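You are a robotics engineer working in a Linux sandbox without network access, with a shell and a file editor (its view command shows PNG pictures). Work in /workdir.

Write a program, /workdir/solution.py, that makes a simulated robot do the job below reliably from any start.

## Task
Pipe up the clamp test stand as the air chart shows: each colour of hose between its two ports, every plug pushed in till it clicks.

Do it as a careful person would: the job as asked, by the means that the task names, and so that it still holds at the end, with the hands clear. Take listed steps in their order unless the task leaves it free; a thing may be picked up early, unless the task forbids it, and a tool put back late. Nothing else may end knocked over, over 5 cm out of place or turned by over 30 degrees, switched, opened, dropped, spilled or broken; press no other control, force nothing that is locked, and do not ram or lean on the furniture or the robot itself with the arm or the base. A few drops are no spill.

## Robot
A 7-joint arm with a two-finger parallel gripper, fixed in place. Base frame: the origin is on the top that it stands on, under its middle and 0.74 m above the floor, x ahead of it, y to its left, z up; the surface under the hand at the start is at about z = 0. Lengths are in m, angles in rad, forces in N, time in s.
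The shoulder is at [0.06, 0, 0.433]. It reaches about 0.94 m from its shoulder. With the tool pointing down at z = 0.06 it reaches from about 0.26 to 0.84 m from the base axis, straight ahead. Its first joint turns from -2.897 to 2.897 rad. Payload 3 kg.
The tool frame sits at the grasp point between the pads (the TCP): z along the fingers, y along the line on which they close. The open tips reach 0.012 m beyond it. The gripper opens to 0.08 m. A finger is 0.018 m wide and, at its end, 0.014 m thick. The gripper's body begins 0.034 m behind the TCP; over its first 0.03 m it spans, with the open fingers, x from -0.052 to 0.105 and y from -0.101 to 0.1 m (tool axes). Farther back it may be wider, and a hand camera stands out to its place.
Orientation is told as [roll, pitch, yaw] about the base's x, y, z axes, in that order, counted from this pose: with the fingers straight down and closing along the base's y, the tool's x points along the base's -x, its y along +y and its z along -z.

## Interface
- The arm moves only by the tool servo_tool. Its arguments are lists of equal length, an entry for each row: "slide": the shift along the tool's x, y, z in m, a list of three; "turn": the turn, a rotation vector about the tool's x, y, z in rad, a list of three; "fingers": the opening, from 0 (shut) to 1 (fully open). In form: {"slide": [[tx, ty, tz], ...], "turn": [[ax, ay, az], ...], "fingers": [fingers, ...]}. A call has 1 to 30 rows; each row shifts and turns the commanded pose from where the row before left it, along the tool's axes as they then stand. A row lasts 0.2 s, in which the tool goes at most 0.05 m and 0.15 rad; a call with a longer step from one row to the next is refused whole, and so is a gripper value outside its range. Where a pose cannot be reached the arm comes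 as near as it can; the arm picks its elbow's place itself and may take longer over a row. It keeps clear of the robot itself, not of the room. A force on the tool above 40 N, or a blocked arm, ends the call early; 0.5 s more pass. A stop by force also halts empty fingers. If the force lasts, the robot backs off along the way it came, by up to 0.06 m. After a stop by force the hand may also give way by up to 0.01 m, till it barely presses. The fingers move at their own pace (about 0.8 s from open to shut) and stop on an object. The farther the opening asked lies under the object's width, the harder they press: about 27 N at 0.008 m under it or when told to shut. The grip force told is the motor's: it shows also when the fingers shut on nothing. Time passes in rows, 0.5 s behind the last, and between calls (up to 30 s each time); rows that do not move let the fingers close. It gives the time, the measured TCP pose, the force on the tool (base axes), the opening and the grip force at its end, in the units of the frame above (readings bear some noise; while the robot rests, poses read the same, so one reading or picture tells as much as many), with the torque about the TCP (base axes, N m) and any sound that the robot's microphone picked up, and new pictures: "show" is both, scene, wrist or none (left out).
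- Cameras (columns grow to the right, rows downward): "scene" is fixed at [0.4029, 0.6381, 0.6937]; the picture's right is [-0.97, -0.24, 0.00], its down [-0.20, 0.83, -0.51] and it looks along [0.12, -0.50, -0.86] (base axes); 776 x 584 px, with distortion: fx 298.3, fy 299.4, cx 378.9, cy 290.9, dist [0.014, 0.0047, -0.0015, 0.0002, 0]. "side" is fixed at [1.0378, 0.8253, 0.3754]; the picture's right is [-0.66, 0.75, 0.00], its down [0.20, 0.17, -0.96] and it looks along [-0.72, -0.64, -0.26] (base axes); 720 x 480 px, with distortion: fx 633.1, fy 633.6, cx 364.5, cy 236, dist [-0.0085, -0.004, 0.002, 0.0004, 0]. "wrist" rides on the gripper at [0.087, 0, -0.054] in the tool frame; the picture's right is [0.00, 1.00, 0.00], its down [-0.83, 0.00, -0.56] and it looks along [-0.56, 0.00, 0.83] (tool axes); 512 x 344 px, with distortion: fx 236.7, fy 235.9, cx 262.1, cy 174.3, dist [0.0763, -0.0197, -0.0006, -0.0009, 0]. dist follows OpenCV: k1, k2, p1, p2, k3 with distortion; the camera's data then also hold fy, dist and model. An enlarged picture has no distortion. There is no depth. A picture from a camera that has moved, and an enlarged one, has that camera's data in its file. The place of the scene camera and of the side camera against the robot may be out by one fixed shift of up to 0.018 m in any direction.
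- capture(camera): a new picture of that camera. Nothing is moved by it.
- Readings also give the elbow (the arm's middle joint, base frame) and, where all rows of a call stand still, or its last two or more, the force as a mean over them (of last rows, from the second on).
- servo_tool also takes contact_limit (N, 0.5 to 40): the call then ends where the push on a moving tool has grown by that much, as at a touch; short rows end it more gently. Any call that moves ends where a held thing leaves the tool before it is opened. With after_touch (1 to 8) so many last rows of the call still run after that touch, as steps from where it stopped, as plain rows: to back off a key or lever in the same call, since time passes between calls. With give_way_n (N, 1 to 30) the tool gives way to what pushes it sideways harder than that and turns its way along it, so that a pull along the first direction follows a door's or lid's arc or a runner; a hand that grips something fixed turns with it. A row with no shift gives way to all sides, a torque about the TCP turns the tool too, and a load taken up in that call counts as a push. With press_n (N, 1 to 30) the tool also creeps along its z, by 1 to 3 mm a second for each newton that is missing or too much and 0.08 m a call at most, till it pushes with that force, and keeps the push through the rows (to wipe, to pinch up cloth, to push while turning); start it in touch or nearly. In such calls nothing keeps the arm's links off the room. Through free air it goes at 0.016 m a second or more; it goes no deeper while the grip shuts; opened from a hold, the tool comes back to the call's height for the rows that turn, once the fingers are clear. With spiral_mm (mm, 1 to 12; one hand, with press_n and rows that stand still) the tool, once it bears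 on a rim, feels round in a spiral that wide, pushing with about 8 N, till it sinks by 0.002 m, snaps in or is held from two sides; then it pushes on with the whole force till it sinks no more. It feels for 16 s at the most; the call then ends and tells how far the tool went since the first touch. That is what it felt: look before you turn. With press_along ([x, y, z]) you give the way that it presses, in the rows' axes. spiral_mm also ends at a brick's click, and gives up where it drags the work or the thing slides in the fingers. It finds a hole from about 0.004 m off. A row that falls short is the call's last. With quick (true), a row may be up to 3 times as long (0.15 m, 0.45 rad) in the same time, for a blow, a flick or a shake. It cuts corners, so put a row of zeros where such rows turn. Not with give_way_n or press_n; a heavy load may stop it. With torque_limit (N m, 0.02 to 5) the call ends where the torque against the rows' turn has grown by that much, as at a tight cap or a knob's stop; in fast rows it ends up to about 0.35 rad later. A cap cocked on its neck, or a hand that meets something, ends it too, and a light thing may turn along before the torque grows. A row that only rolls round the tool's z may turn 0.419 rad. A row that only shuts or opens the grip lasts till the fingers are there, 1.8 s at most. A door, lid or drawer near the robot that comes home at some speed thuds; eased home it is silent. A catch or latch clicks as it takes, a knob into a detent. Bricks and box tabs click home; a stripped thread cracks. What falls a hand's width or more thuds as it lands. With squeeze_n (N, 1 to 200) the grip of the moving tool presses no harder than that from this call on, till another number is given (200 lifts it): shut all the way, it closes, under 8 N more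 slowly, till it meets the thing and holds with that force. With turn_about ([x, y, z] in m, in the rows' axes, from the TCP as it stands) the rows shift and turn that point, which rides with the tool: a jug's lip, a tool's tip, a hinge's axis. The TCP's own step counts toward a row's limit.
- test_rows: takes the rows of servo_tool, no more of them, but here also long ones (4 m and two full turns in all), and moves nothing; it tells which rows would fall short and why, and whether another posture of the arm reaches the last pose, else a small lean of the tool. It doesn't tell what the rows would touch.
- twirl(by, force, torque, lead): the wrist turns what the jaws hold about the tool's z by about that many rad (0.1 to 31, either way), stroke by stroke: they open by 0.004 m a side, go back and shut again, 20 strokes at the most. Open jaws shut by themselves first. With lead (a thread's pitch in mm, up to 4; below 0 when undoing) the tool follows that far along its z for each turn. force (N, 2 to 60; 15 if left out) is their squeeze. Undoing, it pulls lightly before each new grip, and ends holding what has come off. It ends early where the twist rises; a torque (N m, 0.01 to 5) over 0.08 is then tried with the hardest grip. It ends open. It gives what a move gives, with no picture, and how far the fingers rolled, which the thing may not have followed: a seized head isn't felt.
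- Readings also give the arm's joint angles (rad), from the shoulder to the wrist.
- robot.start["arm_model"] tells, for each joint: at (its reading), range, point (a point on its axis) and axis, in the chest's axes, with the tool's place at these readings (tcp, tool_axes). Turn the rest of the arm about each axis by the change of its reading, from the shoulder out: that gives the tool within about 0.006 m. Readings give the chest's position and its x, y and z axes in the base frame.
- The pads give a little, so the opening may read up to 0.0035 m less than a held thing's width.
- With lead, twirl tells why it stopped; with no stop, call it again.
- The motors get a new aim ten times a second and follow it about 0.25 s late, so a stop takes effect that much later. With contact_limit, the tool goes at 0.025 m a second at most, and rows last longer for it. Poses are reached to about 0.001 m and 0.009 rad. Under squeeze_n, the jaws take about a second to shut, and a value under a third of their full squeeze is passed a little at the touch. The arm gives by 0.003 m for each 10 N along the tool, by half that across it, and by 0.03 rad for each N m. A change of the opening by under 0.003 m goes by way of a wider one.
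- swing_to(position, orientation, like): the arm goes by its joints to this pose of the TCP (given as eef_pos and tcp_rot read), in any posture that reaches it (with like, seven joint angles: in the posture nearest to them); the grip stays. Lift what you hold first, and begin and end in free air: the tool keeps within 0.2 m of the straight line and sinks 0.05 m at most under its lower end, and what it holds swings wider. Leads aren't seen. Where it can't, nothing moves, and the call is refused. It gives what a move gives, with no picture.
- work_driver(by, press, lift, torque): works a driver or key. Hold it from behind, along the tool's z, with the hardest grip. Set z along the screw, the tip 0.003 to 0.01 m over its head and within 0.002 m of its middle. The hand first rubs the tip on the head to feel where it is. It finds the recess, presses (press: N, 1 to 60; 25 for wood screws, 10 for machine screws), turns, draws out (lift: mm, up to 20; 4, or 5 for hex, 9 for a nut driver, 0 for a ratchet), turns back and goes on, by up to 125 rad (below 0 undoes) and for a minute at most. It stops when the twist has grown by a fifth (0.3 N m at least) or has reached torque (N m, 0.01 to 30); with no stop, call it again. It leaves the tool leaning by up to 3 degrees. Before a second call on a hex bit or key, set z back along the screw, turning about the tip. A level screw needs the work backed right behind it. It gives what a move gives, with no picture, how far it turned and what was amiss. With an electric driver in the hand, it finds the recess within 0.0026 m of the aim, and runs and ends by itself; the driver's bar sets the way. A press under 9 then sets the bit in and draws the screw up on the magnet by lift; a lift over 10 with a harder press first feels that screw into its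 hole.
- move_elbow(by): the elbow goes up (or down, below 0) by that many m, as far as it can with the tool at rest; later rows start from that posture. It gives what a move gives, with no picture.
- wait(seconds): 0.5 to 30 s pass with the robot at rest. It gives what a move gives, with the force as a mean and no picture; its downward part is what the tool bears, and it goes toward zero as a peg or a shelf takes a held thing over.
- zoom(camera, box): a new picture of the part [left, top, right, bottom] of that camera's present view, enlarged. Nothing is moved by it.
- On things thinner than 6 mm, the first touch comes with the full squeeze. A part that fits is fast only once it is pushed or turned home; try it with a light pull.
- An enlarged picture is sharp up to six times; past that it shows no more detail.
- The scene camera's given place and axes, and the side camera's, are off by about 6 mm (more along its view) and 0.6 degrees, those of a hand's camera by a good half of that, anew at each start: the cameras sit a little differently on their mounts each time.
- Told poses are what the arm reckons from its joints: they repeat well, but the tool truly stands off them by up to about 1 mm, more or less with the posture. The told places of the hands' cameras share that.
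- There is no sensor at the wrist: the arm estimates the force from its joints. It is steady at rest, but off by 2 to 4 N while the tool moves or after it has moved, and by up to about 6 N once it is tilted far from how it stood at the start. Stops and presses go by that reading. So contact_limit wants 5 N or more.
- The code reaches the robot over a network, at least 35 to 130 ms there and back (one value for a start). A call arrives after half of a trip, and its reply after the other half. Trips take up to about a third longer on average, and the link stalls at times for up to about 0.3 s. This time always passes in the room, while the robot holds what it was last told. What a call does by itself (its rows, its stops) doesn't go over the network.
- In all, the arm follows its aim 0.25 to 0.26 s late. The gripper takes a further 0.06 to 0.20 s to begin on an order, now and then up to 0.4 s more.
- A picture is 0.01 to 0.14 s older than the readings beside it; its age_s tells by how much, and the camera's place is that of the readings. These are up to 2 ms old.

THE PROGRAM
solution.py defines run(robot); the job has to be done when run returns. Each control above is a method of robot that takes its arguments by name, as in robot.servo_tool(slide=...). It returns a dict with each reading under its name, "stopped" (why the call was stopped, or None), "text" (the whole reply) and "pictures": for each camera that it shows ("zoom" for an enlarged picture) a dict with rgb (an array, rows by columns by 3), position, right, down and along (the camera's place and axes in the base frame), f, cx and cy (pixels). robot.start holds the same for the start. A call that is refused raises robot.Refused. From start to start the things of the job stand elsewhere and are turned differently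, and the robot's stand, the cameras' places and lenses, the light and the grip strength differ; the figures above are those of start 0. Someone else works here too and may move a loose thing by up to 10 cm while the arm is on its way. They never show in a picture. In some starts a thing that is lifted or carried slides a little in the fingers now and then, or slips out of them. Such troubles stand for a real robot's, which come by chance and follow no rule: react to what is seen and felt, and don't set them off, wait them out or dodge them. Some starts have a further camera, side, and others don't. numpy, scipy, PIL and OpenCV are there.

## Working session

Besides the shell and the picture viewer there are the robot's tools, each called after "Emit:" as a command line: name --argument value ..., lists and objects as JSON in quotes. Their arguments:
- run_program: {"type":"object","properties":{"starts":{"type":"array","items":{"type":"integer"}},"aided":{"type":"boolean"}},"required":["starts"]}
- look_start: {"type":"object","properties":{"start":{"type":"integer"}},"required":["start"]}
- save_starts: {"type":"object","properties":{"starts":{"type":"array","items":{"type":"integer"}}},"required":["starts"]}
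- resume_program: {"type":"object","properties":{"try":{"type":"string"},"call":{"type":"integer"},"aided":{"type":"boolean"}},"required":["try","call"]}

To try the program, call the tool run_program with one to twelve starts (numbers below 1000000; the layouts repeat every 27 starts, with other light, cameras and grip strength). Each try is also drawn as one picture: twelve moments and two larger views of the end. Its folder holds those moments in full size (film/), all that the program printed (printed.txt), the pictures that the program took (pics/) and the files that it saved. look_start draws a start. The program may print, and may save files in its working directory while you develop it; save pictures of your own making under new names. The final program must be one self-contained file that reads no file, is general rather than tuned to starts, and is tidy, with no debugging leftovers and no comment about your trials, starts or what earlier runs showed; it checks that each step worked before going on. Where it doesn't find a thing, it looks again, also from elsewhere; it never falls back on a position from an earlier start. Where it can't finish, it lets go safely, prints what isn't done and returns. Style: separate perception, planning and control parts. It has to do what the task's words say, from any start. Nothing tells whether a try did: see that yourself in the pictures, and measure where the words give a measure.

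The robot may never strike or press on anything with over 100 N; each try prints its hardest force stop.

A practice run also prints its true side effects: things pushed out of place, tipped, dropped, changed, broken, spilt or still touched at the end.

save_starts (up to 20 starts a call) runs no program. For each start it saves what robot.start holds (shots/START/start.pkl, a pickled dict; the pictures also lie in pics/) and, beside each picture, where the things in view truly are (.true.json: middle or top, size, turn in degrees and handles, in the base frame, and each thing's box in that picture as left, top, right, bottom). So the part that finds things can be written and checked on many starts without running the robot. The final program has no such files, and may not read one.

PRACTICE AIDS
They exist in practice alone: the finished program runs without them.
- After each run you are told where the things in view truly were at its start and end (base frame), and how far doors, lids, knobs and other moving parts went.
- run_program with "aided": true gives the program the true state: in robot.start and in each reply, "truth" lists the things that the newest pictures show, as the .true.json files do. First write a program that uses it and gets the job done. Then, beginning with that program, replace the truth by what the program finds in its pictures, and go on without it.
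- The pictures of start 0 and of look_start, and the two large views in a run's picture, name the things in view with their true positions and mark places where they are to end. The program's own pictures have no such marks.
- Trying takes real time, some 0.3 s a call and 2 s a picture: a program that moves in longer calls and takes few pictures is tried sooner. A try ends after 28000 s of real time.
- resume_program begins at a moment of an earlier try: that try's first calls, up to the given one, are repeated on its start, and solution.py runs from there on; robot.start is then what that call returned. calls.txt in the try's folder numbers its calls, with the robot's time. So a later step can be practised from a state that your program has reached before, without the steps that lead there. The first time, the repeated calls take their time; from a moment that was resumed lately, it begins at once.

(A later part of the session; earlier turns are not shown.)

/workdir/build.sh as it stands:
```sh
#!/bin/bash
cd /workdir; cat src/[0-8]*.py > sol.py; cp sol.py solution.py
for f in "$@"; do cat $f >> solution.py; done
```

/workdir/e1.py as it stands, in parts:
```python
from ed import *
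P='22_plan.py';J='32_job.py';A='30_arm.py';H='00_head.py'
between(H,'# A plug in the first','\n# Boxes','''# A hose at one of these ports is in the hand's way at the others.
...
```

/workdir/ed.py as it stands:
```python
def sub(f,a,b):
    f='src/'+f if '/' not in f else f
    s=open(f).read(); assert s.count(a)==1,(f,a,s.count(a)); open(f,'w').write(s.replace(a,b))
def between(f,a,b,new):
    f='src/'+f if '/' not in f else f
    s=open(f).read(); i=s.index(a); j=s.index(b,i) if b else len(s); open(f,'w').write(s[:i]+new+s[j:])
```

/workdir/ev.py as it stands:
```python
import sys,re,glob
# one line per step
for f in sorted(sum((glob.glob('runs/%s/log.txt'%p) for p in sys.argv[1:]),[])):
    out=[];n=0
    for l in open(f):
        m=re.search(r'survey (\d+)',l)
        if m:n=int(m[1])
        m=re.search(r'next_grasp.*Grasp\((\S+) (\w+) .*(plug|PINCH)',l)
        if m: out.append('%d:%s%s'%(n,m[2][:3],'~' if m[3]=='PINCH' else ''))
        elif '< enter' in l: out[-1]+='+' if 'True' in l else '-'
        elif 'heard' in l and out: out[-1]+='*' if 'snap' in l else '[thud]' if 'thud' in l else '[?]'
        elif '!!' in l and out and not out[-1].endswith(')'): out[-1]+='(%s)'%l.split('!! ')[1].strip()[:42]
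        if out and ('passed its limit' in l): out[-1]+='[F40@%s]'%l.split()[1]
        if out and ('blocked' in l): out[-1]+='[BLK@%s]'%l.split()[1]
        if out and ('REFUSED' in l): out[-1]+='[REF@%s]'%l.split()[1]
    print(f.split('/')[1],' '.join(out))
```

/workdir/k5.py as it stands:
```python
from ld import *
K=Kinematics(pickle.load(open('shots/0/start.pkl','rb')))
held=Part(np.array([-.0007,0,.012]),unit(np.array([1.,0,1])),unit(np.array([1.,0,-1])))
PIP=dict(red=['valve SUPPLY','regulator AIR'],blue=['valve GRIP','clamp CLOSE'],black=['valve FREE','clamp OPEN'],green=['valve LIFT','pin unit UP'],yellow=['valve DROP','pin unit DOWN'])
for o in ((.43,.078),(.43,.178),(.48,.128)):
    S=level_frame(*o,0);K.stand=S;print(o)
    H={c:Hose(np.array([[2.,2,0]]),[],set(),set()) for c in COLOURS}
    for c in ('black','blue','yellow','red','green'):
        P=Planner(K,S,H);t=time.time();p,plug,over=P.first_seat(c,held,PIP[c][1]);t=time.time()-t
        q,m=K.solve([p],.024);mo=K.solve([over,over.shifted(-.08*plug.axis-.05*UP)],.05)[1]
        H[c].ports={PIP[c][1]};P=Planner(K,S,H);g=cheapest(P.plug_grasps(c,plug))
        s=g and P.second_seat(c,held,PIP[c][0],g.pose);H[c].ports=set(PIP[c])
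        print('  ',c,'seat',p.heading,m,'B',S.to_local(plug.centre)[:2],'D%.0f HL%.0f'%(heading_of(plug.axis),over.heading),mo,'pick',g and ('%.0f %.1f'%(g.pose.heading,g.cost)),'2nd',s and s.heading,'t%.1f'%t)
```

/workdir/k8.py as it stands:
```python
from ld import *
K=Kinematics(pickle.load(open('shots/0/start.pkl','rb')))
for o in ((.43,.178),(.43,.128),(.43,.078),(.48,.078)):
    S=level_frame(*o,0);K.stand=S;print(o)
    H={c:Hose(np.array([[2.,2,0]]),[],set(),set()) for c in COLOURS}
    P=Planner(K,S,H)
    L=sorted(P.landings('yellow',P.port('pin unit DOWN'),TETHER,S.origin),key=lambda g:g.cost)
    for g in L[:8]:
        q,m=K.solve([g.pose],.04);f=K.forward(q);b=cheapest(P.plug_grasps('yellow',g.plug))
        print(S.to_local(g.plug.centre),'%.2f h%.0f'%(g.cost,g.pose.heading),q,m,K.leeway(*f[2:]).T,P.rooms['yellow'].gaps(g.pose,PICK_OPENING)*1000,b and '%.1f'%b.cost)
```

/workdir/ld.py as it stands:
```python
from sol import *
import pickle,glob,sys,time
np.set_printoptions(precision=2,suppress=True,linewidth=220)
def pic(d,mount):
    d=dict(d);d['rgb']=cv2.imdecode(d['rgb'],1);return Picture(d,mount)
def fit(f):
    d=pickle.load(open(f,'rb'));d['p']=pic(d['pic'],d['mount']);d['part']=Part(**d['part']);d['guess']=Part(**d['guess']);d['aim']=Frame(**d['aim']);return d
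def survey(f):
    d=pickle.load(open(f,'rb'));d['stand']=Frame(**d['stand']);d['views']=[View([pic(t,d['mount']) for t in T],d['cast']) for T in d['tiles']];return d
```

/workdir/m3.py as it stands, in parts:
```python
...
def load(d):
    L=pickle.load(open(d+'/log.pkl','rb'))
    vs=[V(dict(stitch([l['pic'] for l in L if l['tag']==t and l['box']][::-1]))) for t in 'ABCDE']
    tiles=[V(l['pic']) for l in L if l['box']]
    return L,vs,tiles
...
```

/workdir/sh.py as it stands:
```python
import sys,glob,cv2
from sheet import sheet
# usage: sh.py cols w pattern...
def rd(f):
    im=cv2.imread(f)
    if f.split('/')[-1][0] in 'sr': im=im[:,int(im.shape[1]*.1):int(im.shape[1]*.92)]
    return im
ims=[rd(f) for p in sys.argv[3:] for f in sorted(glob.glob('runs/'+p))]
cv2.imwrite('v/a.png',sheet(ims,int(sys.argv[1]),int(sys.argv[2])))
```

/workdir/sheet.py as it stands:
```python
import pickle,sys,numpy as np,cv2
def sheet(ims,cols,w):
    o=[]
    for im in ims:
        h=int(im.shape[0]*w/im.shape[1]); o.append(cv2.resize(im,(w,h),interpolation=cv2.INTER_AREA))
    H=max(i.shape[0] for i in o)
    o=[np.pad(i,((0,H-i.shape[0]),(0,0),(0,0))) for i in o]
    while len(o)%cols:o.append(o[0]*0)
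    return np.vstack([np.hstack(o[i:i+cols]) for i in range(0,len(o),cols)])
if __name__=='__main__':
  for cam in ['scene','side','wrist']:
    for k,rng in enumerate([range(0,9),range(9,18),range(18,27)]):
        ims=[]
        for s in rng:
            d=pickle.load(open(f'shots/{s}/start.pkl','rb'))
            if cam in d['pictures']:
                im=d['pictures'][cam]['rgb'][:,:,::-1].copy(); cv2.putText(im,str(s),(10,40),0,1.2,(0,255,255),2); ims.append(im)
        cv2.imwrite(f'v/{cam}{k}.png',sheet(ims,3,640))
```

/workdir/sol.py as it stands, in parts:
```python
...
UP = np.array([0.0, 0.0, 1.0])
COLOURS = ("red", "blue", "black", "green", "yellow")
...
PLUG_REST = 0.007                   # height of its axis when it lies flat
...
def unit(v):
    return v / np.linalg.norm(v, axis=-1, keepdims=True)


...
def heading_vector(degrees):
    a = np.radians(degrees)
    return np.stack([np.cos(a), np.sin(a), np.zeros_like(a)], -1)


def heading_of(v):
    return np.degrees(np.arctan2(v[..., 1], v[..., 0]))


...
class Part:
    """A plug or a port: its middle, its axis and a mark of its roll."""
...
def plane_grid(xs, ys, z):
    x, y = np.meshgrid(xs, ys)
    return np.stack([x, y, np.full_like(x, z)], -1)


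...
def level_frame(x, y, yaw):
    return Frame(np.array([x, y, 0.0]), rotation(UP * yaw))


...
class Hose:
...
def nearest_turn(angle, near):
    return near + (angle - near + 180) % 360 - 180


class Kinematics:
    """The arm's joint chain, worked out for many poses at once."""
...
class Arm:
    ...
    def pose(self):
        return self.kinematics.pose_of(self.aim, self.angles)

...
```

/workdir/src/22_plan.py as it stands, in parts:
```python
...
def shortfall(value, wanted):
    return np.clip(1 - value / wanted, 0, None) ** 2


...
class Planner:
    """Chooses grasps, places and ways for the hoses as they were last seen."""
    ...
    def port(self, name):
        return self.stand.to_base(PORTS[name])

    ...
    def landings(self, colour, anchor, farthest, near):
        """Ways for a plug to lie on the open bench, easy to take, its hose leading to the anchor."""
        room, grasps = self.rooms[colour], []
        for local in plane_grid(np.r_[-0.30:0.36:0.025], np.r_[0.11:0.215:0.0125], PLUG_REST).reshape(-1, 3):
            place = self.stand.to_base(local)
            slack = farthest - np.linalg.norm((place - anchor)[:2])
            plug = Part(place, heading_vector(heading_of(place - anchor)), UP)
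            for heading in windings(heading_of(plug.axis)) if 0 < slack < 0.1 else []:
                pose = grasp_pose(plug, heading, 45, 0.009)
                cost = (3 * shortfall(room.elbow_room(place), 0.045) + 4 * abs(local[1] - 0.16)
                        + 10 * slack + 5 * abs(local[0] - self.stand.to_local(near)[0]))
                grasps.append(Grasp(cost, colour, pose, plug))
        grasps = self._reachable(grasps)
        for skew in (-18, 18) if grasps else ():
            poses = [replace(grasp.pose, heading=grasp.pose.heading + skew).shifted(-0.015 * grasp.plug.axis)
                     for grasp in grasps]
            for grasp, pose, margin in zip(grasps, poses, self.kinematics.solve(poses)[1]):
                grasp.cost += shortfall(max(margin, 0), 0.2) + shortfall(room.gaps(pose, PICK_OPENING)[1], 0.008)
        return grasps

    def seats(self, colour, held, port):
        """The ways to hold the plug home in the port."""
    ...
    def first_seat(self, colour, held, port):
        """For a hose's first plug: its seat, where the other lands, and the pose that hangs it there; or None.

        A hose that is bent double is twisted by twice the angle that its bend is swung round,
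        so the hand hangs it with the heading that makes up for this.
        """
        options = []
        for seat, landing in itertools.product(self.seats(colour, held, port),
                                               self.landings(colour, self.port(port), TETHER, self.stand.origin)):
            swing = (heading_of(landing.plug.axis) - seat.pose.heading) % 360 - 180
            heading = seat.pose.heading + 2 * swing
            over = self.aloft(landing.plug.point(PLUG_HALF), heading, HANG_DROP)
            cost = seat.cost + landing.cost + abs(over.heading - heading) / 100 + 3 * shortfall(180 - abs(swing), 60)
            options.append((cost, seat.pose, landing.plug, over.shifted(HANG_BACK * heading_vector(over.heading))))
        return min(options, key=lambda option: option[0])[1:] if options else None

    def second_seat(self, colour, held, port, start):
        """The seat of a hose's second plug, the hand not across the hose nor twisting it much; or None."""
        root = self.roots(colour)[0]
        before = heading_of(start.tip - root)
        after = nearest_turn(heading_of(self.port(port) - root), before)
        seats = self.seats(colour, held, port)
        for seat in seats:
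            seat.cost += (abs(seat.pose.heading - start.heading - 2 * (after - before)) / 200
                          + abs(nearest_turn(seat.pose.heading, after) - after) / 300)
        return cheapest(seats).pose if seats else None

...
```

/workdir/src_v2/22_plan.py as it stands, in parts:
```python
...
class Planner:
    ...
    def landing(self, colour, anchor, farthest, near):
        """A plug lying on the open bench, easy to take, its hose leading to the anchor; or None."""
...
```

```bash
cd /workdir && python - <<'E'
from ed import *
sub('22_plan.py','''        for local in plane_grid(np.r_[-0.30:0.36:0.025], np.r_[0.11:0.215:0.0125], PLUG_REST).reshape(-1, 3):
''','''        spots = plane_grid(np.r_[-0.30:0.36:0.025], np.r_[0.11:0.215:0.02], PLUG_REST).reshape(-1, 3)
        for local, bend in itertools.product(spots, (0, -20, 20)):
''')
sub('22_plan.py','heading_vector(heading_of(place - anchor)), UP)','heading_vector(heading_of(place - anchor) + bend), UP)')
sub('22_plan.py','''+ 4 * abs(local[1] - 0.16)
''','''+ 4 * abs(local[1] - 0.16) + 0.03 * abs(bend)
''')
E
./build.sh; python k8.py; sed -i 's/for o in ((.43,.078),(.43,.178),(.48,.128))/for o in ((.43,.078),(.43,.128),(.43,.178),(.48,.128),(.48,.178))/' k5.py; python k5.py
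```

```text
(0.43, 0.178)
[-0.07  0.17  0.01] 2.10 h74 [[0.71 0.63 0.05 2.41 2.58 0.69 0.03]] [0.26] [[0.25 0.27 0.13]] [ 1.15 11.05] 0.0
[-0.2   0.21  0.01] 2.14 h101 [[ 0.74  0.63  0.23  2.46  2.36  0.65 -0.08]] [0.48] [[0.27 0.27 0.15]] [ 1.15 11.05] 0.0
[-0.22  0.21  0.01] 2.15 h106 [[ 0.75  0.64  0.26  2.48  2.32  0.64 -0.1 ]] [0.52] [[0.27 0.26 0.15]] [ 1.15 11.05] 0.0
[-0.2   0.19  0.01] 2.21 h101 [[ 0.71  0.62  0.23  2.51  2.36  0.67 -0.11]] [0.48] [[0.26 0.27 0.14]] [1.15 9.87] 0.0
[-0.17  0.21  0.01] 2.21 h96 [[ 0.74  0.64  0.2   2.44  2.4   0.65 -0.05]] [0.44] [[0.27 0.27 0.15]] [ 1.15 11.05] 0.0
[-0.1   0.19  0.01] 2.24 h81 [[0.73 0.64 0.09 2.4  2.53 0.67 0.02]] [0.31] [[0.26 0.27 0.14]] [ 1.15 11.05] 0.0
[-0.22  0.19  0.01] 2.24 h106 [[ 0.71  0.62  0.26  2.52  2.31  0.66 -0.13]] [0.51] [[0.26 0.27 0.14]] [1.15 2.56] 0.9
[-0.17  0.19  0.01] 2.29 h95 [[ 0.71  0.62  0.19  2.49  2.41  0.68 -0.08]] [0.43] [[0.26 0.27 0.14]] [ 1.15 11.05] 0.0
(0.43, 0.128)
[-0.15  0.21  0.01] 1.80 h91 [[ 0.58  0.62  0.21  2.52  2.38  0.69 -0.11]] [0.46] [[0.28 0.28 0.14]] [ 1.15 11.05] 0.0
[-0.12  0.19  0.01] 1.89 h85 [[ 0.54  0.61  0.18  2.53  2.42  0.71 -0.1 ]] [0.42] [[0.27 0.28 0.13]] [ 1.15 11.05] 0.0
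[-0.12  0.17  0.01] 1.95 h83 [[ 0.49  0.6   0.18  2.57  2.43  0.73 -0.13]] [0.42] [[0.26 0.28 0.12]] [ 1.15 11.05] 0.0
[-0.1   0.19  0.01] 1.97 h81 [[ 0.54  0.62  0.15  2.5   2.45  0.7  -0.07]] [0.39] [[0.27 0.28 0.13]] [ 1.15 11.05] 0.0
[-0.1   0.17  0.01] 2.07 h78 [[ 0.5   0.6   0.15  2.54  2.47  0.73 -0.09]] [0.38] [[0.26 0.28 0.12]] [ 1.15 11.05] 0.0
[-0.07  0.17  0.01] 2.07 h74 [[ 0.52  0.61  0.12  2.5   2.5   0.72 -0.05]] [0.34] [[0.26 0.28 0.13]] [ 1.15 11.05] 0.0
[-0.15  0.19  0.01] 2.38 h90 [[ 0.53  0.61  0.21  2.56  2.38  0.71 -0.14]] [0.46] [[0.27 0.28 0.13]] [ 1.15 11.05] 0.0
[-0.17  0.21  0.01] 2.39 h96 [[ 0.58  0.62  0.24  2.54  2.35  0.68 -0.14]] [0.49] [[0.28 0.28 0.14]] [ 1.15 11.05] 0.0
(0.43, 0.078)
[-0.07  0.17  0.01] 1.28 h74 [[ 0.33  0.6   0.16  2.57  2.39  0.73 -0.11]] [0.45] [[0.27 0.29 0.12]] [ 1.15 11.05] 0.0
[-0.1   0.19  0.01] 1.31 h81 [[ 0.36  0.6   0.2   2.57  2.36  0.72 -0.14]] [0.46] [[0.28 0.29 0.13]] [ 1.15 11.05] 0.0
[-0.1   0.17  0.01] 1.37 h78 [[ 0.31  0.59  0.19  2.61  2.36  0.74 -0.16]] [0.43] [[0.27 0.29 0.12]] [ 1.15 11.05] 0.0
[-0.12  0.19  0.01] 1.48 h85 [[ 0.35  0.6   0.22  2.61  2.32  0.72 -0.18]] [0.43] [[0.28 0.29 0.13]] [ 1.15 11.05] 0.0
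[-0.12  0.17  0.01] 1.58 h83 [[ 0.31  0.59  0.21  2.64  2.32  0.75 -0.2 ]] [0.39] [[0.27 0.29 0.12]] [ 1.15 11.05] 0.0
[-0.15  0.21  0.01] 1.81 h91 [[ 0.4   0.61  0.25  2.6   2.3   0.7  -0.19]] [0.43] [[0.3  0.29 0.14]] [ 1.15 11.05] 0.0
[-0.15  0.19  0.01] 2.21 h90 [[ 0.35  0.6   0.25  2.64  2.29  0.72 -0.21]] [0.4] [[0.28 0.29 0.13]] [ 1.15 11.05] 0.0
[-0.15  0.17  0.01] 2.80 h88 [[ 0.3   0.59  0.23  2.67  2.27  0.74 -0.24]] [0.36] [[0.27 0.29 0.12]] [ 1.15 11.05] 0.0
(0.48, 0.078)
[-0.07  0.17  0.01] 1.07 h74 [[0.33 0.62 0.12 2.46 2.27 0.69 0.  ]] [0.56] [[0.27 0.29 0.13]] [ 1.15 11.05] 0.0
[-0.1   0.19  0.01] 1.24 h81 [[ 0.35  0.62  0.15  2.47  2.23  0.68 -0.02]] [0.57] [[0.28 0.29 0.14]] [ 1.15 11.05] 0.0
[-0.1   0.17  0.01] 1.33 h78 [[ 0.32  0.61  0.14  2.5   2.23  0.7  -0.04]] [0.53] [[0.27 0.29 0.13]] [ 1.15 11.05] 0.0
[-0.12  0.19  0.01] 1.48 h85 [[ 0.35  0.61  0.17  2.51  2.19  0.69 -0.05]] [0.53] [[0.28 0.29 0.14]] [ 1.15 11.05] 0.0
[-0.12  0.17  0.01] 1.58 h83 [[ 0.32  0.6   0.16  2.54  2.19  0.71 -0.07]] [0.49] [[0.27 0.29 0.13]] [ 1.15 11.05] 0.0
[-0.15  0.21  0.01] 1.59 h91 [[ 0.39  0.62  0.2   2.51  2.15  0.67 -0.06]] [0.52] [[0.29 0.28 0.15]] [ 1.15 11.05] 0.0
[-0.15  0.19  0.01] 1.70 h90 [[ 0.35  0.61  0.19  2.55  2.14  0.69 -0.09]] [0.49] [[0.28 0.29 0.14]] [ 1.15 11.05] 0.0
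[-0.17  0.21  0.01] 1.78 h96 [[ 0.4   0.61  0.22  2.54  2.11  0.68 -0.1 ]] [0.49] [[0.29 0.29 0.15]] [ 1.15 11.05] 0.0
(0.43, 0.078)
   black seat 148.0 [0.12] B [0.1  0.17] D97 HL400 [0.37 0.24] pick 97 0.0 2nd 136.0 t2.0
   blue seat 388.0 [0.37] B [0.05 0.17] D110 HL192 [0.58 0.47] pick 110 0.0 2nd 396.0 t2.2
   yellow seat 392.0 [0.11] B [-0.1   0.19] D81 HL129 [0.28 0.21] pick 81 0.0 2nd 112.0 t1.3
   red seat 144.0 [0.38] B [0.03 0.21] D113 HL407 [0.35 0.2 ] pick 113 0.0 2nd 396.0 t2.4
   green seat 416.0 [0.3] B [-0.05  0.21] D89 HL122 [0.25 0.34] pick 89 0.0 2nd 92.0 t2.3
(0.43, 0.128)
   black seat 152.0 [0.13] B [0.1  0.17] D97 HL403 [0.41 0.29] pick 97 0.0 2nd 136.0 t1.6
   blue seat 388.0 [0.37] B [0.05 0.17] D110 HL192 [0.67 0.54] pick 110 0.0 2nd 396.0 t2.2
   yellow seat 392.0 [0.16] B [-0.15  0.21] D91 HL150 [0.47 0.2 ] pick 91 0.0 2nd 128.0 t1.5
   red seat 144.0 [0.43] B [0.03 0.21] D113 HL411 [0.35 0.21] pick 113 0.0 2nd 396.0 t1.7
   green seat 416.0 [0.36] B [-0.07  0.21] D94 HL132 [0.29 0.38] pick 94 0.0 2nd 92.0 t1.8
(0.43, 0.178)
   black seat 152.0 [0.18] B [0.1  0.17] D97 HL403 [0.48 0.36] pick 97 0.0 2nd 136.0 t1.7
   blue seat 388.0 [0.37] B [0.05 0.17] D110 HL192 [0.78 0.63] pick 110 0.0 2nd 396.0 t2.5
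   yellow seat 392.0 [0.23] B [-0.2   0.21] D101 HL170 [0.32 0.23] pick 101 0.0 2nd 140.0 t1.0
   red seat 144.0 [0.36] B [0.03 0.21] D113 HL415 [0.37 0.24] pick 113 0.0 2nd 396.0 t1.9
   green seat 416.0 [0.43] B [-0.22  0.19] D106 HL156 [0.34 0.22] pick 94 0.9 2nd 448.0 t1.7
(0.48, 0.128)
   black seat 152.0 [0.22] B [0.1  0.17] D97 HL402 [0.42 0.31] pick 97 0.0 2nd 136.0 t1.6
   blue seat 388.0 [0.35] B [0.05 0.17] D110 HL192 [0.8  0.68] pick 110 0.0 2nd 396.0 t2.5
   yellow seat 392.0 [0.29] B [-0.1   0.19] D81 HL129 [0.29 0.4 ] pick 81 0.0 2nd 116.0 t1.4
   red seat 144.0 [0.4] B [0.03 0.21] D113 HL408 [0.38 0.26] pick 113 0.0 2nd 396.0 t1.5
   green seat 416.0 [0.49] B [-0.2   0.21] D100 HL144 [0.36 0.23] pick 100 0.0 2nd 92.0 t2.2
(0.48, 0.178)
   black seat 152.0 [0.23] B [0.1  0.17] D97 HL403 [0.46 0.35] pick 97 0.0 2nd 136.0 t1.9
   blue seat 388.0 [0.35] B [0.05 0.17] D110 HL192 [0.91 0.77] pick 110 0.0 2nd 396.0 t2.1
   yellow seat 392.0 [0.35] B [-0.15  0.21] D91 HL150 [0.5  0.39] pick 91 0.0 2nd 132.0 t1.3
   red seat 144.0 [0.32] B [0.03 0.21] D113 HL412 [0.4  0.28] pick 113 0.0 2nd 396.0 t1.6
   green seat 416.0 [0.49] B [-0.25  0.21] D110 HL163 [0.35 0.26] pick 110 0.0 2nd 92.0 t1.9
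```

```bash
cd /workdir && python - <<'E'
from ed import *
sub('22_plan.py','0.03 * abs(bend)','0.05 * abs(bend)')
sub('22_plan.py','(heading_of(landing.plug.axis) - seat.pose.heading) % 360 - 180','(heading_of(landing.plug.centre - self.port(port)) - seat.pose.heading) % 360 - 180')
E
./build.sh; cat > k9.py <<'E'
from ld import *
K=Kinematics(pickle.load(open('shots/0/start.pkl','rb')))
held=Part(np.array([-.0007,0,.012]),unit(np.array([1.,0,1])),unit(np.array([1.,0,-1])))
PIP=dict(red=['valve SUPPLY','regulator AIR'],blue=['valve GRIP','clamp CLOSE'],black=['valve FREE','clamp OPEN'],green=['valve LIFT','pin unit UP'],yellow=['valve DROP','pin unit DOWN'])
for o in ((.43,.128),(.48,.178)):
    S=level_frame(*o,0);K.stand=S;print(o)
    for c in COLOURS:
      for full in (0,1):
        H={k:Hose(np.array([[2.,2,0]]),[],set(PIP[k]) if full else set(),set()) for k in COLOURS};H[c].ports={PIP[c][1]}
        P=Planner(K,S,H)
        print(c,full,' '.join('%d:%.1f'%(s.pose.heading,s.cost) for s in P.seats(c,held,PIP[c][0])[::2]))
E
python k9.py; grep -h -E "seat .*valve" runs/011_start*/log.txt | sed 's/Part(.*) valve/valve/' | cut -c1-200 | awk '{print $5,$7,$(NF-1)}' | sort | uniq -c
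```

```text
(0.43, 0.128)
red 0 64:9.1 72:1.6 80:0.5 88:0.4 96:0.6 104:1.1 112:1.3 120:1.0 128:0.6 136:0.1 144:0.0 152:1.6 348:1.6 392:0.0 400:0.0 408:0.0 416:1.3 424:2.9 432:0.2 440:0.0 448:0.3 456:0.8 464:1.4 472:1.7 480:1.6 488:1.1
red 1 64:9.1 72:2.1 80:1.6 88:2.2 388:2.8 396:0.0 404:0.0 412:0.1 420:2.7 428:1.1 436:0.8 444:1.5 452:2.9
blue 0 64:5.9 72:2.2 80:1.3 88:0.5 96:0.6 104:1.1 112:1.3 120:1.0 128:0.6 136:0.1 144:0.3 152:2.1 348:0.3 356:0.3 364:0.7 380:1.5 388:0.1 396:0.0 404:0.1 412:0.6 420:1.0 428:1.3 436:1.1 444:0.6 452:0.4 460:0.9 468:1.3 476:1.3 484:0.9
blue 1 88:2.8 448:2.7
black 0 60:7.9 68:3.2 76:1.7 84:0.9 92:0.5 100:0.9 108:1.2 116:1.2 124:0.8 132:0.3 140:0.2 148:0.8 360:3.4 392:0.3 400:0.2 408:0.3 416:0.8 424:1.2 432:1.2 440:0.9 448:0.4 456:0.6 464:1.1 472:1.3 480:1.0 488:0.6
black 1 88:2.9 448:2.7
green 0 64:6.1 72:3.2 80:1.7 88:1.0 96:1.0 104:1.4 112:1.4 120:1.0 128:0.6 136:0.1 144:2.1 388:0.8 396:0.2 404:0.1 412:0.6 420:1.0 428:1.3 436:1.1 444:0.6 452:0.4 460:0.9 468:1.2 476:1.2 484:0.8
green 1 88:3.3 448:2.7
yellow 0 76:7.6 84:5.8 92:4.4 100:3.2 108:1.9 116:0.8 124:0.3 132:0.2 140:0.2 148:0.8 388:0.8 396:0.2 404:0.1 412:0.6 420:1.0 428:1.3 436:1.1 444:0.6 452:0.2 460:0.0 468:0.0 476:0.0 484:0.0
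yellow 1 88:7.5 96:5.2 104:3.4 112:1.8 120:0.7 128:0.1 136:1.5 452:2.0 460:1.1 468:0.7 476:0.3 484:0.0
(0.48, 0.178)
red 0 76:4.2 84:0.9 92:0.7 100:0.9 108:1.2 116:1.2 124:0.8 132:0.3 140:0.0 148:0.0 344:2.4 388:1.5 396:0.0 404:0.0 412:0.1 420:2.7 428:1.1 436:0.1 444:0.4 452:0.9 460:1.8 468:3.6 476:5.9 484:7.7
red 1 76:5.1 84:2.3 92:3.1 392:0.5 400:0.0 408:0.0 416:1.3 424:2.9 432:0.7 440:1.3 448:2.4
blue 0 72:6.8 80:2.1 88:0.8 96:0.7 104:1.1 112:1.3 120:1.0 128:0.6 136:0.1 144:0.2 152:0.8 348:0.3 356:0.3 364:0.7 380:1.5 388:0.1 396:0.0 404:0.1 412:0.6 420:1.0 428:1.3 436:1.1 444:0.7 452:0.6 460:1.2 468:1.8 476:2.0 484:2.0
blue 1 88:3.2 448:2.8
black 0 72:5.6 80:1.8 88:0.8 96:0.7 104:1.1 112:1.3 120:1.0 128:0.6 136:0.1 144:0.2 152:0.9 388:0.8 396:0.2 404:0.1 412:0.6 420:1.0 428:1.3 436:1.1 444:0.6 452:0.4 460:1.0 468:1.4 476:1.5 484:1.1
black 1 88:3.1 448:2.7
green 0 68:8.2 76:3.1 84:1.3 92:0.8 100:1.1 108:1.3 116:1.2 124:0.8 132:0.3 140:0.5 340:2.9 392:0.3 400:0.2 408:0.3 416:0.8 424:1.2 432:1.2 440:0.9 448:0.4 456:0.6 464:1.1 472:1.3 480:1.1 488:0.6
green 1 88:3.3 448:2.7
yellow 0 72:7.6 80:4.0 88:1.9 96:1.0 104:0.7 112:0.5 120:0.3 128:0.0 136:0.0 144:0.0 152:0.4 160:3.9 392:0.3 400:0.2 408:0.3 416:0.8 424:1.2 432:1.2 440:0.9 448:0.4 456:0.1 464:0.0 472:0.0 480:0.0 488:0.0
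yellow 1 88:4.3 96:2.4 104:1.5 112:1.0 120:0.4 128:0.0 136:1.2 452:2.0 460:1.1 468:0.7 476:0.3 484:0.0
```

```bash
cd /workdir && python - <<'E'
from ed import *
sub('22_plan.py','+ abs(nearest_turn(seat.pose.heading, after) - after) / 300)','+ 4 * shortfall(180 - abs(nearest_turn(seat.pose.heading, after) - after), 100))')
E
./build.sh; python k5.py; grep -h -E "sight valve SUPPLY" runs/011_start*/log.txt | cut -c1-120; ./build.sh tails/debug.py
```

```text
(0.43, 0.078)
   black seat 148.0 [0.12] B [0.2  0.19] D97 HL397 [0.44 0.36] pick 97 0.0 2nd 136.0 t2.5
   blue seat 388.0 [0.37] B [0.05 0.17] D110 HL192 [0.58 0.47] pick 110 0.0 2nd 400.0 t2.5
   yellow seat 392.0 [0.11] B [-0.15  0.21] D91 HL133 [0.27 0.13] pick 91 0.0 2nd 112.0 t1.2
   red seat 144.0 [0.38] B [0.23 0.21] D86 HL389 [0.53 0.45] pick 86 0.0 2nd 412.0 t1.9
   green seat 416.0 [0.3] B [-0.12  0.21] D84 HL129 [0.25 0.17] pick 84 0.0 2nd 92.0 t2.5
(0.43, 0.128)
   black seat 152.0 [0.13] B [0.15 0.19] D107 HL403 [0.42 0.33] pick 107 0.0 2nd 136.0 t2.1
   blue seat 388.0 [0.37] B [0.05 0.17] D110 HL192 [0.67 0.54] pick 110 0.0 2nd 400.0 t2.2
   yellow seat 392.0 [0.16] B [-0.15  0.21] D91 HL137 [0.26 0.23] pick 91 0.0 2nd 128.0 t1.3
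   red seat 144.0 [0.43] B [0.2  0.21] D93 HL401 [0.44 0.36] pick 93 0.0 2nd 412.0 t1.9
   green seat 416.0 [0.36] B [-0.17  0.21] D95 HL140 [0.28 0.2 ] pick 95 0.0 2nd 92.0 t2.4
(0.43, 0.178)
   black seat 152.0 [0.18] B [0.15 0.19] D107 HL407 [0.43 0.33] pick 107 0.0 2nd 136.0 t2.1
   blue seat 388.0 [0.37] B [0.05 0.17] D110 HL192 [0.78 0.63] pick 110 0.0 2nd 400.0 t2.8
   yellow seat 392.0 [0.23] B [-0.22  0.21] D106 HL150 [0.28 0.23] pick 106 0.0 2nd 140.0 t1.3
   red seat 144.0 [0.36] B [0.2  0.21] D93 HL403 [0.46 0.37] pick 93 0.0 2nd 412.0 t2.0
   green seat 416.0 [0.43] B [-0.22  0.19] D106 HL156 [0.34 0.22] pick 94 0.9 2nd 448.0 t2.2
(0.48, 0.128)
   black seat 152.0 [0.22] B [0.15 0.19] D107 HL401 [0.44 0.36] pick 107 0.0 2nd 136.0 t1.6
   blue seat 388.0 [0.35] B [0.05 0.17] D110 HL192 [0.8  0.68] pick 110 0.0 2nd 400.0 t2.7
   yellow seat 392.0 [0.29] B [-0.2   0.21] D101 HL137 [0.26 0.25] pick 101 0.0 2nd 112.0 t1.4
   red seat 144.0 [0.4] B [0.2  0.21] D93 HL400 [0.44 0.36] pick 93 0.0 2nd 412.0 t1.9
   green seat 416.0 [0.49] B [-0.2   0.21] D100 HL144 [0.36 0.23] pick 100 0.0 2nd 92.0 t2.8
(0.48, 0.178)
   black seat 152.0 [0.23] B [0.18 0.19] D102 HL405 [0.43 0.34] pick 102 0.0 2nd 136.0 t1.6
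   blue seat 388.0 [0.35] B [0.05 0.17] D110 HL192 [0.91 0.77] pick 110 0.0 2nd 400.0 t4.2
   yellow seat 392.0 [0.35] B [-0.2   0.21] D101 HL141 [0.26 0.36] pick 101 0.0 2nd 128.0 t3.1
   red seat 144.0 [0.32] B [0.2  0.21] D93 HL403 [0.46 0.37] pick 93 0.0 2nd 412.0 t2.7
   green seat 416.0 [0.49] B [-0.25  0.21] D110 HL163 [0.35 0.26] pick 110 0.0 2nd 92.0 t2.7
 763.8 c702 < sight valve SUPPLY 88.000 -> Pose([0.5146 0.1348 0.0773] h88 l-53.0)
 203.1 c186 < sight valve SUPPLY 144.000 -> Pose([0.5036 0.1346 0.0782] h144 l-45.5)
1175.0 c1005 < sight valve SUPPLY 408.000 -> Pose([0.57   0.1837 0.0781] h408 l-44.6)
 363.4 c305 < sight valve SUPPLY 148.000 -> Pose([0.5063 0.1816 0.0761] h148 l-45.1)
 212.8 c188 < sight valve SUPPLY 144.000 -> Pose([0.5586 0.1316 0.0786] h144 l-44.3)
 386.4 c368 < sight valve SUPPLY 92.000 -> Pose([0.5634 0.1901 0.0772] h92 l-46.1)
```

Emit:
run_program --starts '[54,82,57,33,80,9]'

```text
start 54: the program ran to its end; ended at 1212 s after 961 calls; force stops 0; side effects: air hose yellow is still touched; picture: runs/018_start54/film.png
truly, at the start (base frame, m): green air hose middle [0.388, 0.358, 0.004]; green air plug middle [0.609, 0.367, 0.007], turned -87.0 degrees; green air plug middle [0.168, 0.343, 0.007], turned -87.0 degrees; black air hose middle [0.412, 0.282, 0.004]; black air plug middle [0.629, 0.319, 0.007], turned -80.0 degrees; black air plug middle [0.196, 0.238, 0.007], turned -79.0 degrees; red air hose middle [0.339, 0.302, 0.004]; red air plug middle [0.559, 0.32, 0.007], turned -85.0 degrees; red air plug middle [0.119, 0.289, 0.007], turned -86.0 degrees; yellow air hose middle [0.54, 0.242, 0.004]; yellow air plug middle [0.761, 0.243, 0.007], turned -89.0 degrees; yellow air plug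 middle [0.32, 0.234, 0.007], turned -88.0 degrees; blue air hose middle [0.301, 0.217, 0.004]; blue air plug middle [0.522, 0.211, 0.007], turned -92.0 degrees; blue air plug middle [0.081, 0.23, 0.007], turned -93.0 degrees; air chart middle [0.446, -0.106, 0.133], turned -180.0 degrees
truly, at the end (base frame, m): green air hose middle [0.279, 0.086, 0.081]; green air plug middle [0.277, 0.066, 0.08], turned -100.0 degrees; green air plug middle [0.388, 0.127, 0.068], turned 16.0 degrees; black air hose middle [0.586, 0.095, 0.093]; black air plug middle [0.662, 0.041, 0.08], turned 25.0 degrees; black air plug middle [0.43, 0.127, 0.068], turned -165.0 degrees; red air hose middle [0.58, 0.164, 0.064]; red air plug middle [0.642, 0.133, 0.068], turned 80.0 degrees; red air plug middle [0.514, 0.127, 0.068], turned -10.0 degrees; yellow air hose middle [0.179, 0.096, 0.094]; yellow air plug middle [0.188, 0.066, 0.08], turned -89.0 degrees; yellow air plug middle [0.294, 0.144, 0.024], turned 158.0 degrees; blue air hose middle [0.533, 0.112, 0.081]; blue air plug middle [0.573, 0.041, 0.08], turned 166.0 degrees; blue air plug middle [0.472, 0.127, 0.068], turned 23.0 degrees
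With the yellow hose: the fingers missed the hose.
Stopped: no hose that is still to do can be taken.
Not done: no plug in valve DROP.

start 82: the program ran to its end; ended at 943 s after 766 calls; force stops 0; side effects: air hose yellow is still touched; picture: runs/018_start82/film.png
truly, at the start (base frame, m): green air hose middle [0.321, 0.373, 0.004]; green air plug middle [0.541, 0.381, 0.007], turned -88.0 degrees; green air plug middle [0.1, 0.361, 0.007], turned -87.0 degrees; black air hose middle [0.515, 0.373, 0.003]; black air plug middle [0.731, 0.327, 0.007], turned -102.0 degrees; black air plug middle [0.298, 0.413, 0.007], turned -101.0 degrees; red air hose middle [0.349, 0.308, 0.004]; red air plug middle [0.57, 0.316, 0.007], turned -88.0 degrees; red air plug middle [0.129, 0.306, 0.007], turned -89.0 degrees; yellow air hose middle [0.504, 0.276, 0.004]; yellow air plug middle [0.724, 0.263, 0.007], turned -93.0 degrees; yellow air plug middle [0.283, 0.282, 0.007], turned -92.0 degrees; blue air hose middle [0.318, 0.258, 0.004]; blue air plug middle [0.538, 0.253, 0.007], turned -92.0 degrees; blue air plug middle [0.097, 0.269, 0.007], turned -92.0 degrees; air chart middle [0.438, -0.073, 0.133], turned 178.0 degrees
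truly, at the end (base frame, m): green air hose middle [0.299, 0.175, 0.072]; green air plug middle [0.277, 0.116, 0.08], turned -34.0 degrees; green air plug middle [0.388, 0.176, 0.069], turned -62.0 degrees; black air hose middle [0.584, 0.147, 0.074]; black air plug middle [0.43, 0.177, 0.068], turned -14.0 degrees; black air plug middle [0.662, 0.091, 0.08], turned -87.0 degrees; red air hose middle [0.568, 0.205, 0.07]; red air plug middle [0.514, 0.177, 0.068], turned 164.0 degrees; red air plug middle [0.642, 0.183, 0.068], turned -155.0 degrees; yellow air hose middle [0.238, 0.126, 0.09]; yellow air plug middle [0.346, 0.177, 0.068], turned 79.0 degrees; yellow air plug middle [0.188, 0.116, 0.08], turned 154.0 degrees; blue air hose middle [0.475, 0.101, 0.162]; blue air plug middle [0.573, 0.091, 0.08], turned -92.0 degrees; blue air plug middle [0.472, 0.177, 0.068], turned -95.0 degrees
All ten plugs have clicked in.

start 57: the program ran to its end; ended at 1614 s after 1302 calls; force stops 0; side effects: air hose yellow is still touched; picture: runs/018_start57/film.png
truly, at the start (base frame, m): green air hose middle [0.437, 0.319, 0.003]; green air plug middle [0.655, 0.313, 0.007], turned -81.0 degrees; green air plug middle [0.218, 0.339, 0.007], turned -90.0 degrees; black air hose middle [0.642, 0.26, 0.005]; black air plug middle [0.852, 0.209, 0.007], turned -90.0 degrees; black air plug middle [0.432, 0.301, 0.007], turned -84.0 degrees; red air hose middle [0.393, 0.319, 0.005]; red air plug middle [0.608, 0.35, 0.007], turned -94.0 degrees; red air plug middle [0.18, 0.264, 0.007], turned -80.0 degrees; yellow air hose middle [0.579, 0.241, 0.004]; yellow air plug middle [0.797, 0.271, 0.007], turned -79.0 degrees; yellow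 air plug middle [0.36, 0.244, 0.007], turned -100.0 degrees; blue air hose middle [0.307, 0.219, 0.004]; blue air plug middle [0.527, 0.204, 0.007], turned -94.0 degrees; blue air plug middle [0.087, 0.239, 0.007], turned -95.0 degrees; air chart middle [0.513, -0.124, 0.133], turned 176.0 degrees
truly, at the end (base frame, m): green air hose middle [0.29, 0.103, 0.091]; green air plug middle [0.388, 0.127, 0.068], turned 87.0 degrees; green air plug middle [0.277, 0.066, 0.08], turned 175.0 degrees; black air hose middle [0.541, 0.102, 0.081]; black air plug middle [0.662, 0.041, 0.08], turned 29.0 degrees; black air plug middle [0.43, 0.127, 0.068], turned -18.0 degrees; red air hose middle [0.4, 0.256, 0.004]; red air plug middle [0.62, 0.235, 0.007], turned -95.0 degrees; red air plug middle [0.18, 0.269, 0.007], turned -90.0 degrees; yellow air hose middle [0.226, 0.116, 0.082]; yellow air plug middle [0.188, 0.066, 0.08], turned -95.0 degrees; yellow air plug middle [0.346, 0.127, 0.068], turned -144.0 degrees; blue air hose middle [0.512, 0.147, 0.06]; blue air plug middle [0.454, 0.315, 0.007], turned 18.0 degrees; blue air plug middle [0.573, 0.041, 0.08], turned -33.0 degrees
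With the black hose: the plug did not go into valve FREE.
With the black hose: the plug did not go into valve FREE.
With the blue hose: the plug did not go into valve GRIP.
With the blue hose: the plug did not go into valve GRIP.
With the blue hose: the plug did not go into valve GRIP.
Not done: no plug in valve SUPPLY, valve GRIP, regulator AIR.

start 33: the program ran to its end; ended at 1441 s after 1264 calls; force stops 0; side effects: none; picture: runs/018_start33/film.png
truly, at the start (base frame, m): green air hose middle [0.427, 0.362, 0.004]; green air plug middle [0.647, 0.344, 0.007], turned -94.0 degrees; green air plug middle [0.207, 0.375, 0.007], turned -94.0 degrees; black air hose middle [0.509, 0.253, 0.004]; black air plug middle [0.729, 0.27, 0.007], turned -86.0 degrees; black air plug middle [0.289, 0.232, 0.007], turned -85.0 degrees; red air hose middle [0.351, 0.301, 0.004]; red air plug middle [0.57, 0.291, 0.007], turned -86.0 degrees; red air plug middle [0.134, 0.339, 0.007], turned -100.0 degrees; yellow air hose middle [0.586, 0.228, 0.004]; yellow air plug middle [0.806, 0.218, 0.007], turned -92.0 degrees; yellow air plug middle [0.365, 0.231, 0.007], turned -91.0 degrees; blue air hose middle [0.407, 0.217, 0.004]; blue air plug middle [0.628, 0.208, 0.007], turned -93.0 degrees; blue air plug middle [0.187, 0.232, 0.007], turned -94.0 degrees; air chart middle [0.561, -0.131, 0.133], turned -173.0 degrees
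truly, at the end (base frame, m): green air hose middle [0.332, 0.087, 0.09]; green air plug middle [0.327, 0.066, 0.08], turned -65.0 degrees; green air plug middle [0.438, 0.127, 0.068], turned 20.0 degrees; black air hose middle [0.724, 0.071, 0.075]; black air plug middle [0.713, 0.041, 0.08], turned 37.0 degrees; black air plug middle [0.698, 0.102, 0.017], turned -23.0 degrees; red air hose middle [0.646, 0.187, 0.086]; red air plug middle [0.692, 0.133, 0.068], turned 84.0 degrees; red air plug middle [0.564, 0.127, 0.068], turned -9.0 degrees; yellow air hose middle [0.28, 0.089, 0.079]; yellow air plug middle [0.396, 0.127, 0.068], turned 114.0 degrees; yellow air plug middle [0.238, 0.066, 0.08], turned 147.0 degrees; blue air hose middle [0.529, 0.027, 0.111]; blue air plug middle [0.522, 0.127, 0.068], turned 104.0 degrees; blue air plug middle [0.623, 0.041, 0.08], turned 87.0 degrees; air chart middle [0.561, -0.131, 0.133], turned -173.0 degrees
With the black hose: the plug did not go into valve FREE.
With the black hose: it slipped out of the fingers.
With the black hose: it slipped out of the fingers.
With the black hose: the fingers missed the hose.
With the black hose: the fingers missed the hose.
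Not done: no plug in valve FREE.

start 80: the program ran to its end; ended at 952 s after 792 calls; force stops 0; side effects: none; picture: runs/018_start80/film.png
truly, at the start (base frame, m): green air hose middle [0.486, 0.392, 0.004]; green air plug middle [0.704, 0.368, 0.007], turned -88.0 degrees; green air plug middle [0.267, 0.41, 0.007], turned -95.0 degrees; black air hose middle [0.502, 0.378, 0.004]; black air plug middle [0.718, 0.41, 0.007], turned -89.0 degrees; black air plug middle [0.284, 0.344, 0.007], turned -85.0 degrees; red air hose middle [0.508, 0.265, 0.007]; red air plug middle [0.723, 0.308, 0.007], turned -86.0 degrees; red air plug middle [0.306, 0.18, 0.017], turned -58.0 degrees; yellow air hose middle [0.624, 0.295, 0.004]; yellow air plug middle [0.844, 0.291, 0.007], turned -91.0 degrees; yellow air plug middle [0.403, 0.296, 0.007], turned -90.0 degrees; blue air hose middle [0.408, 0.271, 0.004]; blue air plug middle [0.628, 0.254, 0.007], turned -94.0 degrees; blue air plug middle [0.188, 0.292, 0.007], turned -93.0 degrees
truly, at the end (base frame, m): green air hose middle [0.343, 0.158, 0.081]; green air plug middle [0.327, 0.116, 0.08], turned -65.0 degrees; green air plug middle [0.438, 0.177, 0.068], turned -24.0 degrees; black air hose middle [0.63, 0.146, 0.077]; black air plug middle [0.712, 0.091, 0.08], turned 34.0 degrees; black air plug middle [0.48, 0.177, 0.068], turned -167.0 degrees; red air hose middle [0.618, 0.201, 0.067]; red air plug middle [0.692, 0.183, 0.068], turned 84.0 degrees; red air plug middle [0.564, 0.177, 0.068], turned -49.0 degrees; yellow air hose middle [0.291, 0.19, 0.077]; yellow air plug middle [0.396, 0.177, 0.068], turned 78.0 degrees; yellow air plug middle [0.238, 0.116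, 0.08], turned 151.0 degrees; blue air hose middle [0.527, 0.167, 0.106]; blue air plug middle [0.522, 0.177, 0.068], turned 22.0 degrees; blue air plug middle [0.623, 0.091, 0.08], turned 87.0 degrees
All ten plugs have clicked in.

start 9: the program ran to its end; ended at 837 s after 674 calls; force stops 0; side effects: none; picture: runs/018_start9/film.png
truly, at the start (base frame, m): green air hose middle [0.285, 0.316, 0.004]; green air plug middle [0.505, 0.331, 0.007], turned -86.0 degrees; green air plug middle [0.065, 0.295, 0.007], turned -85.0 degrees; black air hose middle [0.586, 0.318, 0.004]; black air plug middle [0.805, 0.338, 0.007], turned -84.0 degrees; black air plug middle [0.367, 0.292, 0.007], turned -84.0 degrees; red air hose middle [0.421, 0.25, 0.004]; red air plug middle [0.632, 0.255, 0.007], turned -66.0 degrees; red air plug middle [0.208, 0.245, 0.007], turned -69.0 degrees; yellow air hose middle [0.493, 0.261, 0.004]; yellow air plug middle [0.713, 0.279, 0.007], turned -89.0 degrees; yellow air plug middle [0.275, 0.231, 0.007], turned -82.0 degrees; blue air hose middle [0.38, 0.202, 0.004]; blue air plug middle [0.601, 0.205, 0.007], turned -90.0 degrees; blue air plug middle [0.159, 0.205, 0.007], turned -90.0 degrees; air chart middle [0.42, -0.119, 0.133], turned 178.0 degrees
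truly, at the end (base frame, m): green air hose middle [0.331, 0.086, 0.092]; green air plug middle [0.327, 0.066, 0.08], turned -60.0 degrees; green air plug middle [0.438, 0.127, 0.068], turned -30.0 degrees; black air hose middle [0.633, 0.086, 0.085]; black air plug middle [0.712, 0.041, 0.081], turned 33.0 degrees; black air plug middle [0.48, 0.127, 0.069], turned 169.0 degrees; red air hose middle [0.626, 0.156, 0.07]; red air plug middle [0.564, 0.127, 0.068], turned 167.0 degrees; red air plug middle [0.692, 0.133, 0.069], turned -155.0 degrees; yellow air hose middle [0.279, 0.091, 0.077]; yellow air plug middle [0.396, 0.127, 0.068], turned 172.0 degrees; yellow air plug middle [0.238, 0.066, 0.08], turned 91.0 degrees; blue air hose middle [0.532, 0.124, 0.089]; blue air plug middle [0.623, 0.041, 0.081], turned -37.0 degrees; blue air plug middle [0.522, 0.127, 0.069], turned 99.0 degrees
All ten plugs have clicked in.
```

```bash
cd /workdir; python ev.py '018_start*'; python sh.py 4 480 '018_start54/r*.jpg'
```

```text
018_start33 1:bla+* 2:bla+++++(plug_in the plug did not go into valve FRE) 3:bla[thud](plug_in it slipped out of the fingers) 4:bla~ 5:bla(plug_in it slipped out of the fingers)[thud] 6:bla~ 7:bla~ 8:bla~ 9:bla~ 10:blu+* 11:blu+* 12:bla~ 13:red+* 14:red+* 15:yel~ 16:yel+* 17:yel+* 18:gre+* 19:gre+* 21:bla~ 22:bla~ 23:bla~ 26:bla~(take_hose the fingers missed the hose) 27:bla~(take_hose the fingers missed the hose)
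018_start54 1:bla+* 2:bla+* 3:yel~ 4:yel+* 5:yel~ 6:yel~ 7:yel~(take_hose the fingers missed the hose) 8:gre+* 9:gre[REF@c468]+* 10:yel~ 11:blu~ 12:blu+* 13:blu+* 14:red+* 15:red+* 18:yel~
018_start57 1:yel[REF@c83]+* 2:yel~ 3:yel~ 4:yel+* 5:bla+* 6:bla++---(plug_in the plug did not go into valve FRE) 7:bla~ 8:bla~ 9:bla++---(plug_in the plug did not go into valve FRE) 10:bla~ 11:bla~ 12:bla~ 13:bla~ 14:gre+* 15:bla~ 16:bla+* 17:gre~ 18:gre+* 19:blu~ 20:blu+* 21:blu+----(plug_in the plug did not go into valve GRI) 22:blu-----(plug_in the plug did not go into valve GRI) 23:blu+-+--(plug_in the plug did not go into valve GRI) 24:blu~
018_start80 1:bla+* 2:bla+* 3:blu+* 4:blu~ 5:blu+* 6:yel~ 7:yel+* 8:yel+* 9:gre+* 10:gre~ 11:gre+* 12:red~ 13:red+* 14:red+*
018_start82 1:bla+* 2:bla+* 3:blu~ 4:blu+* 5:blu+* 6:red+* 7:red-+* 8:yel~ 9:yel+* 10:yel[REF@c568][REF@c570]+* 11:gre+* 12:gre~ 13:gre+*
018_start9 1:bla+* 2:bla+* 3:yel+* 4:yel+* 5:gre+* 6:gre+* 7:blu~ 8:blu+* 9:blu+* 10:red+* 11:red+*
```

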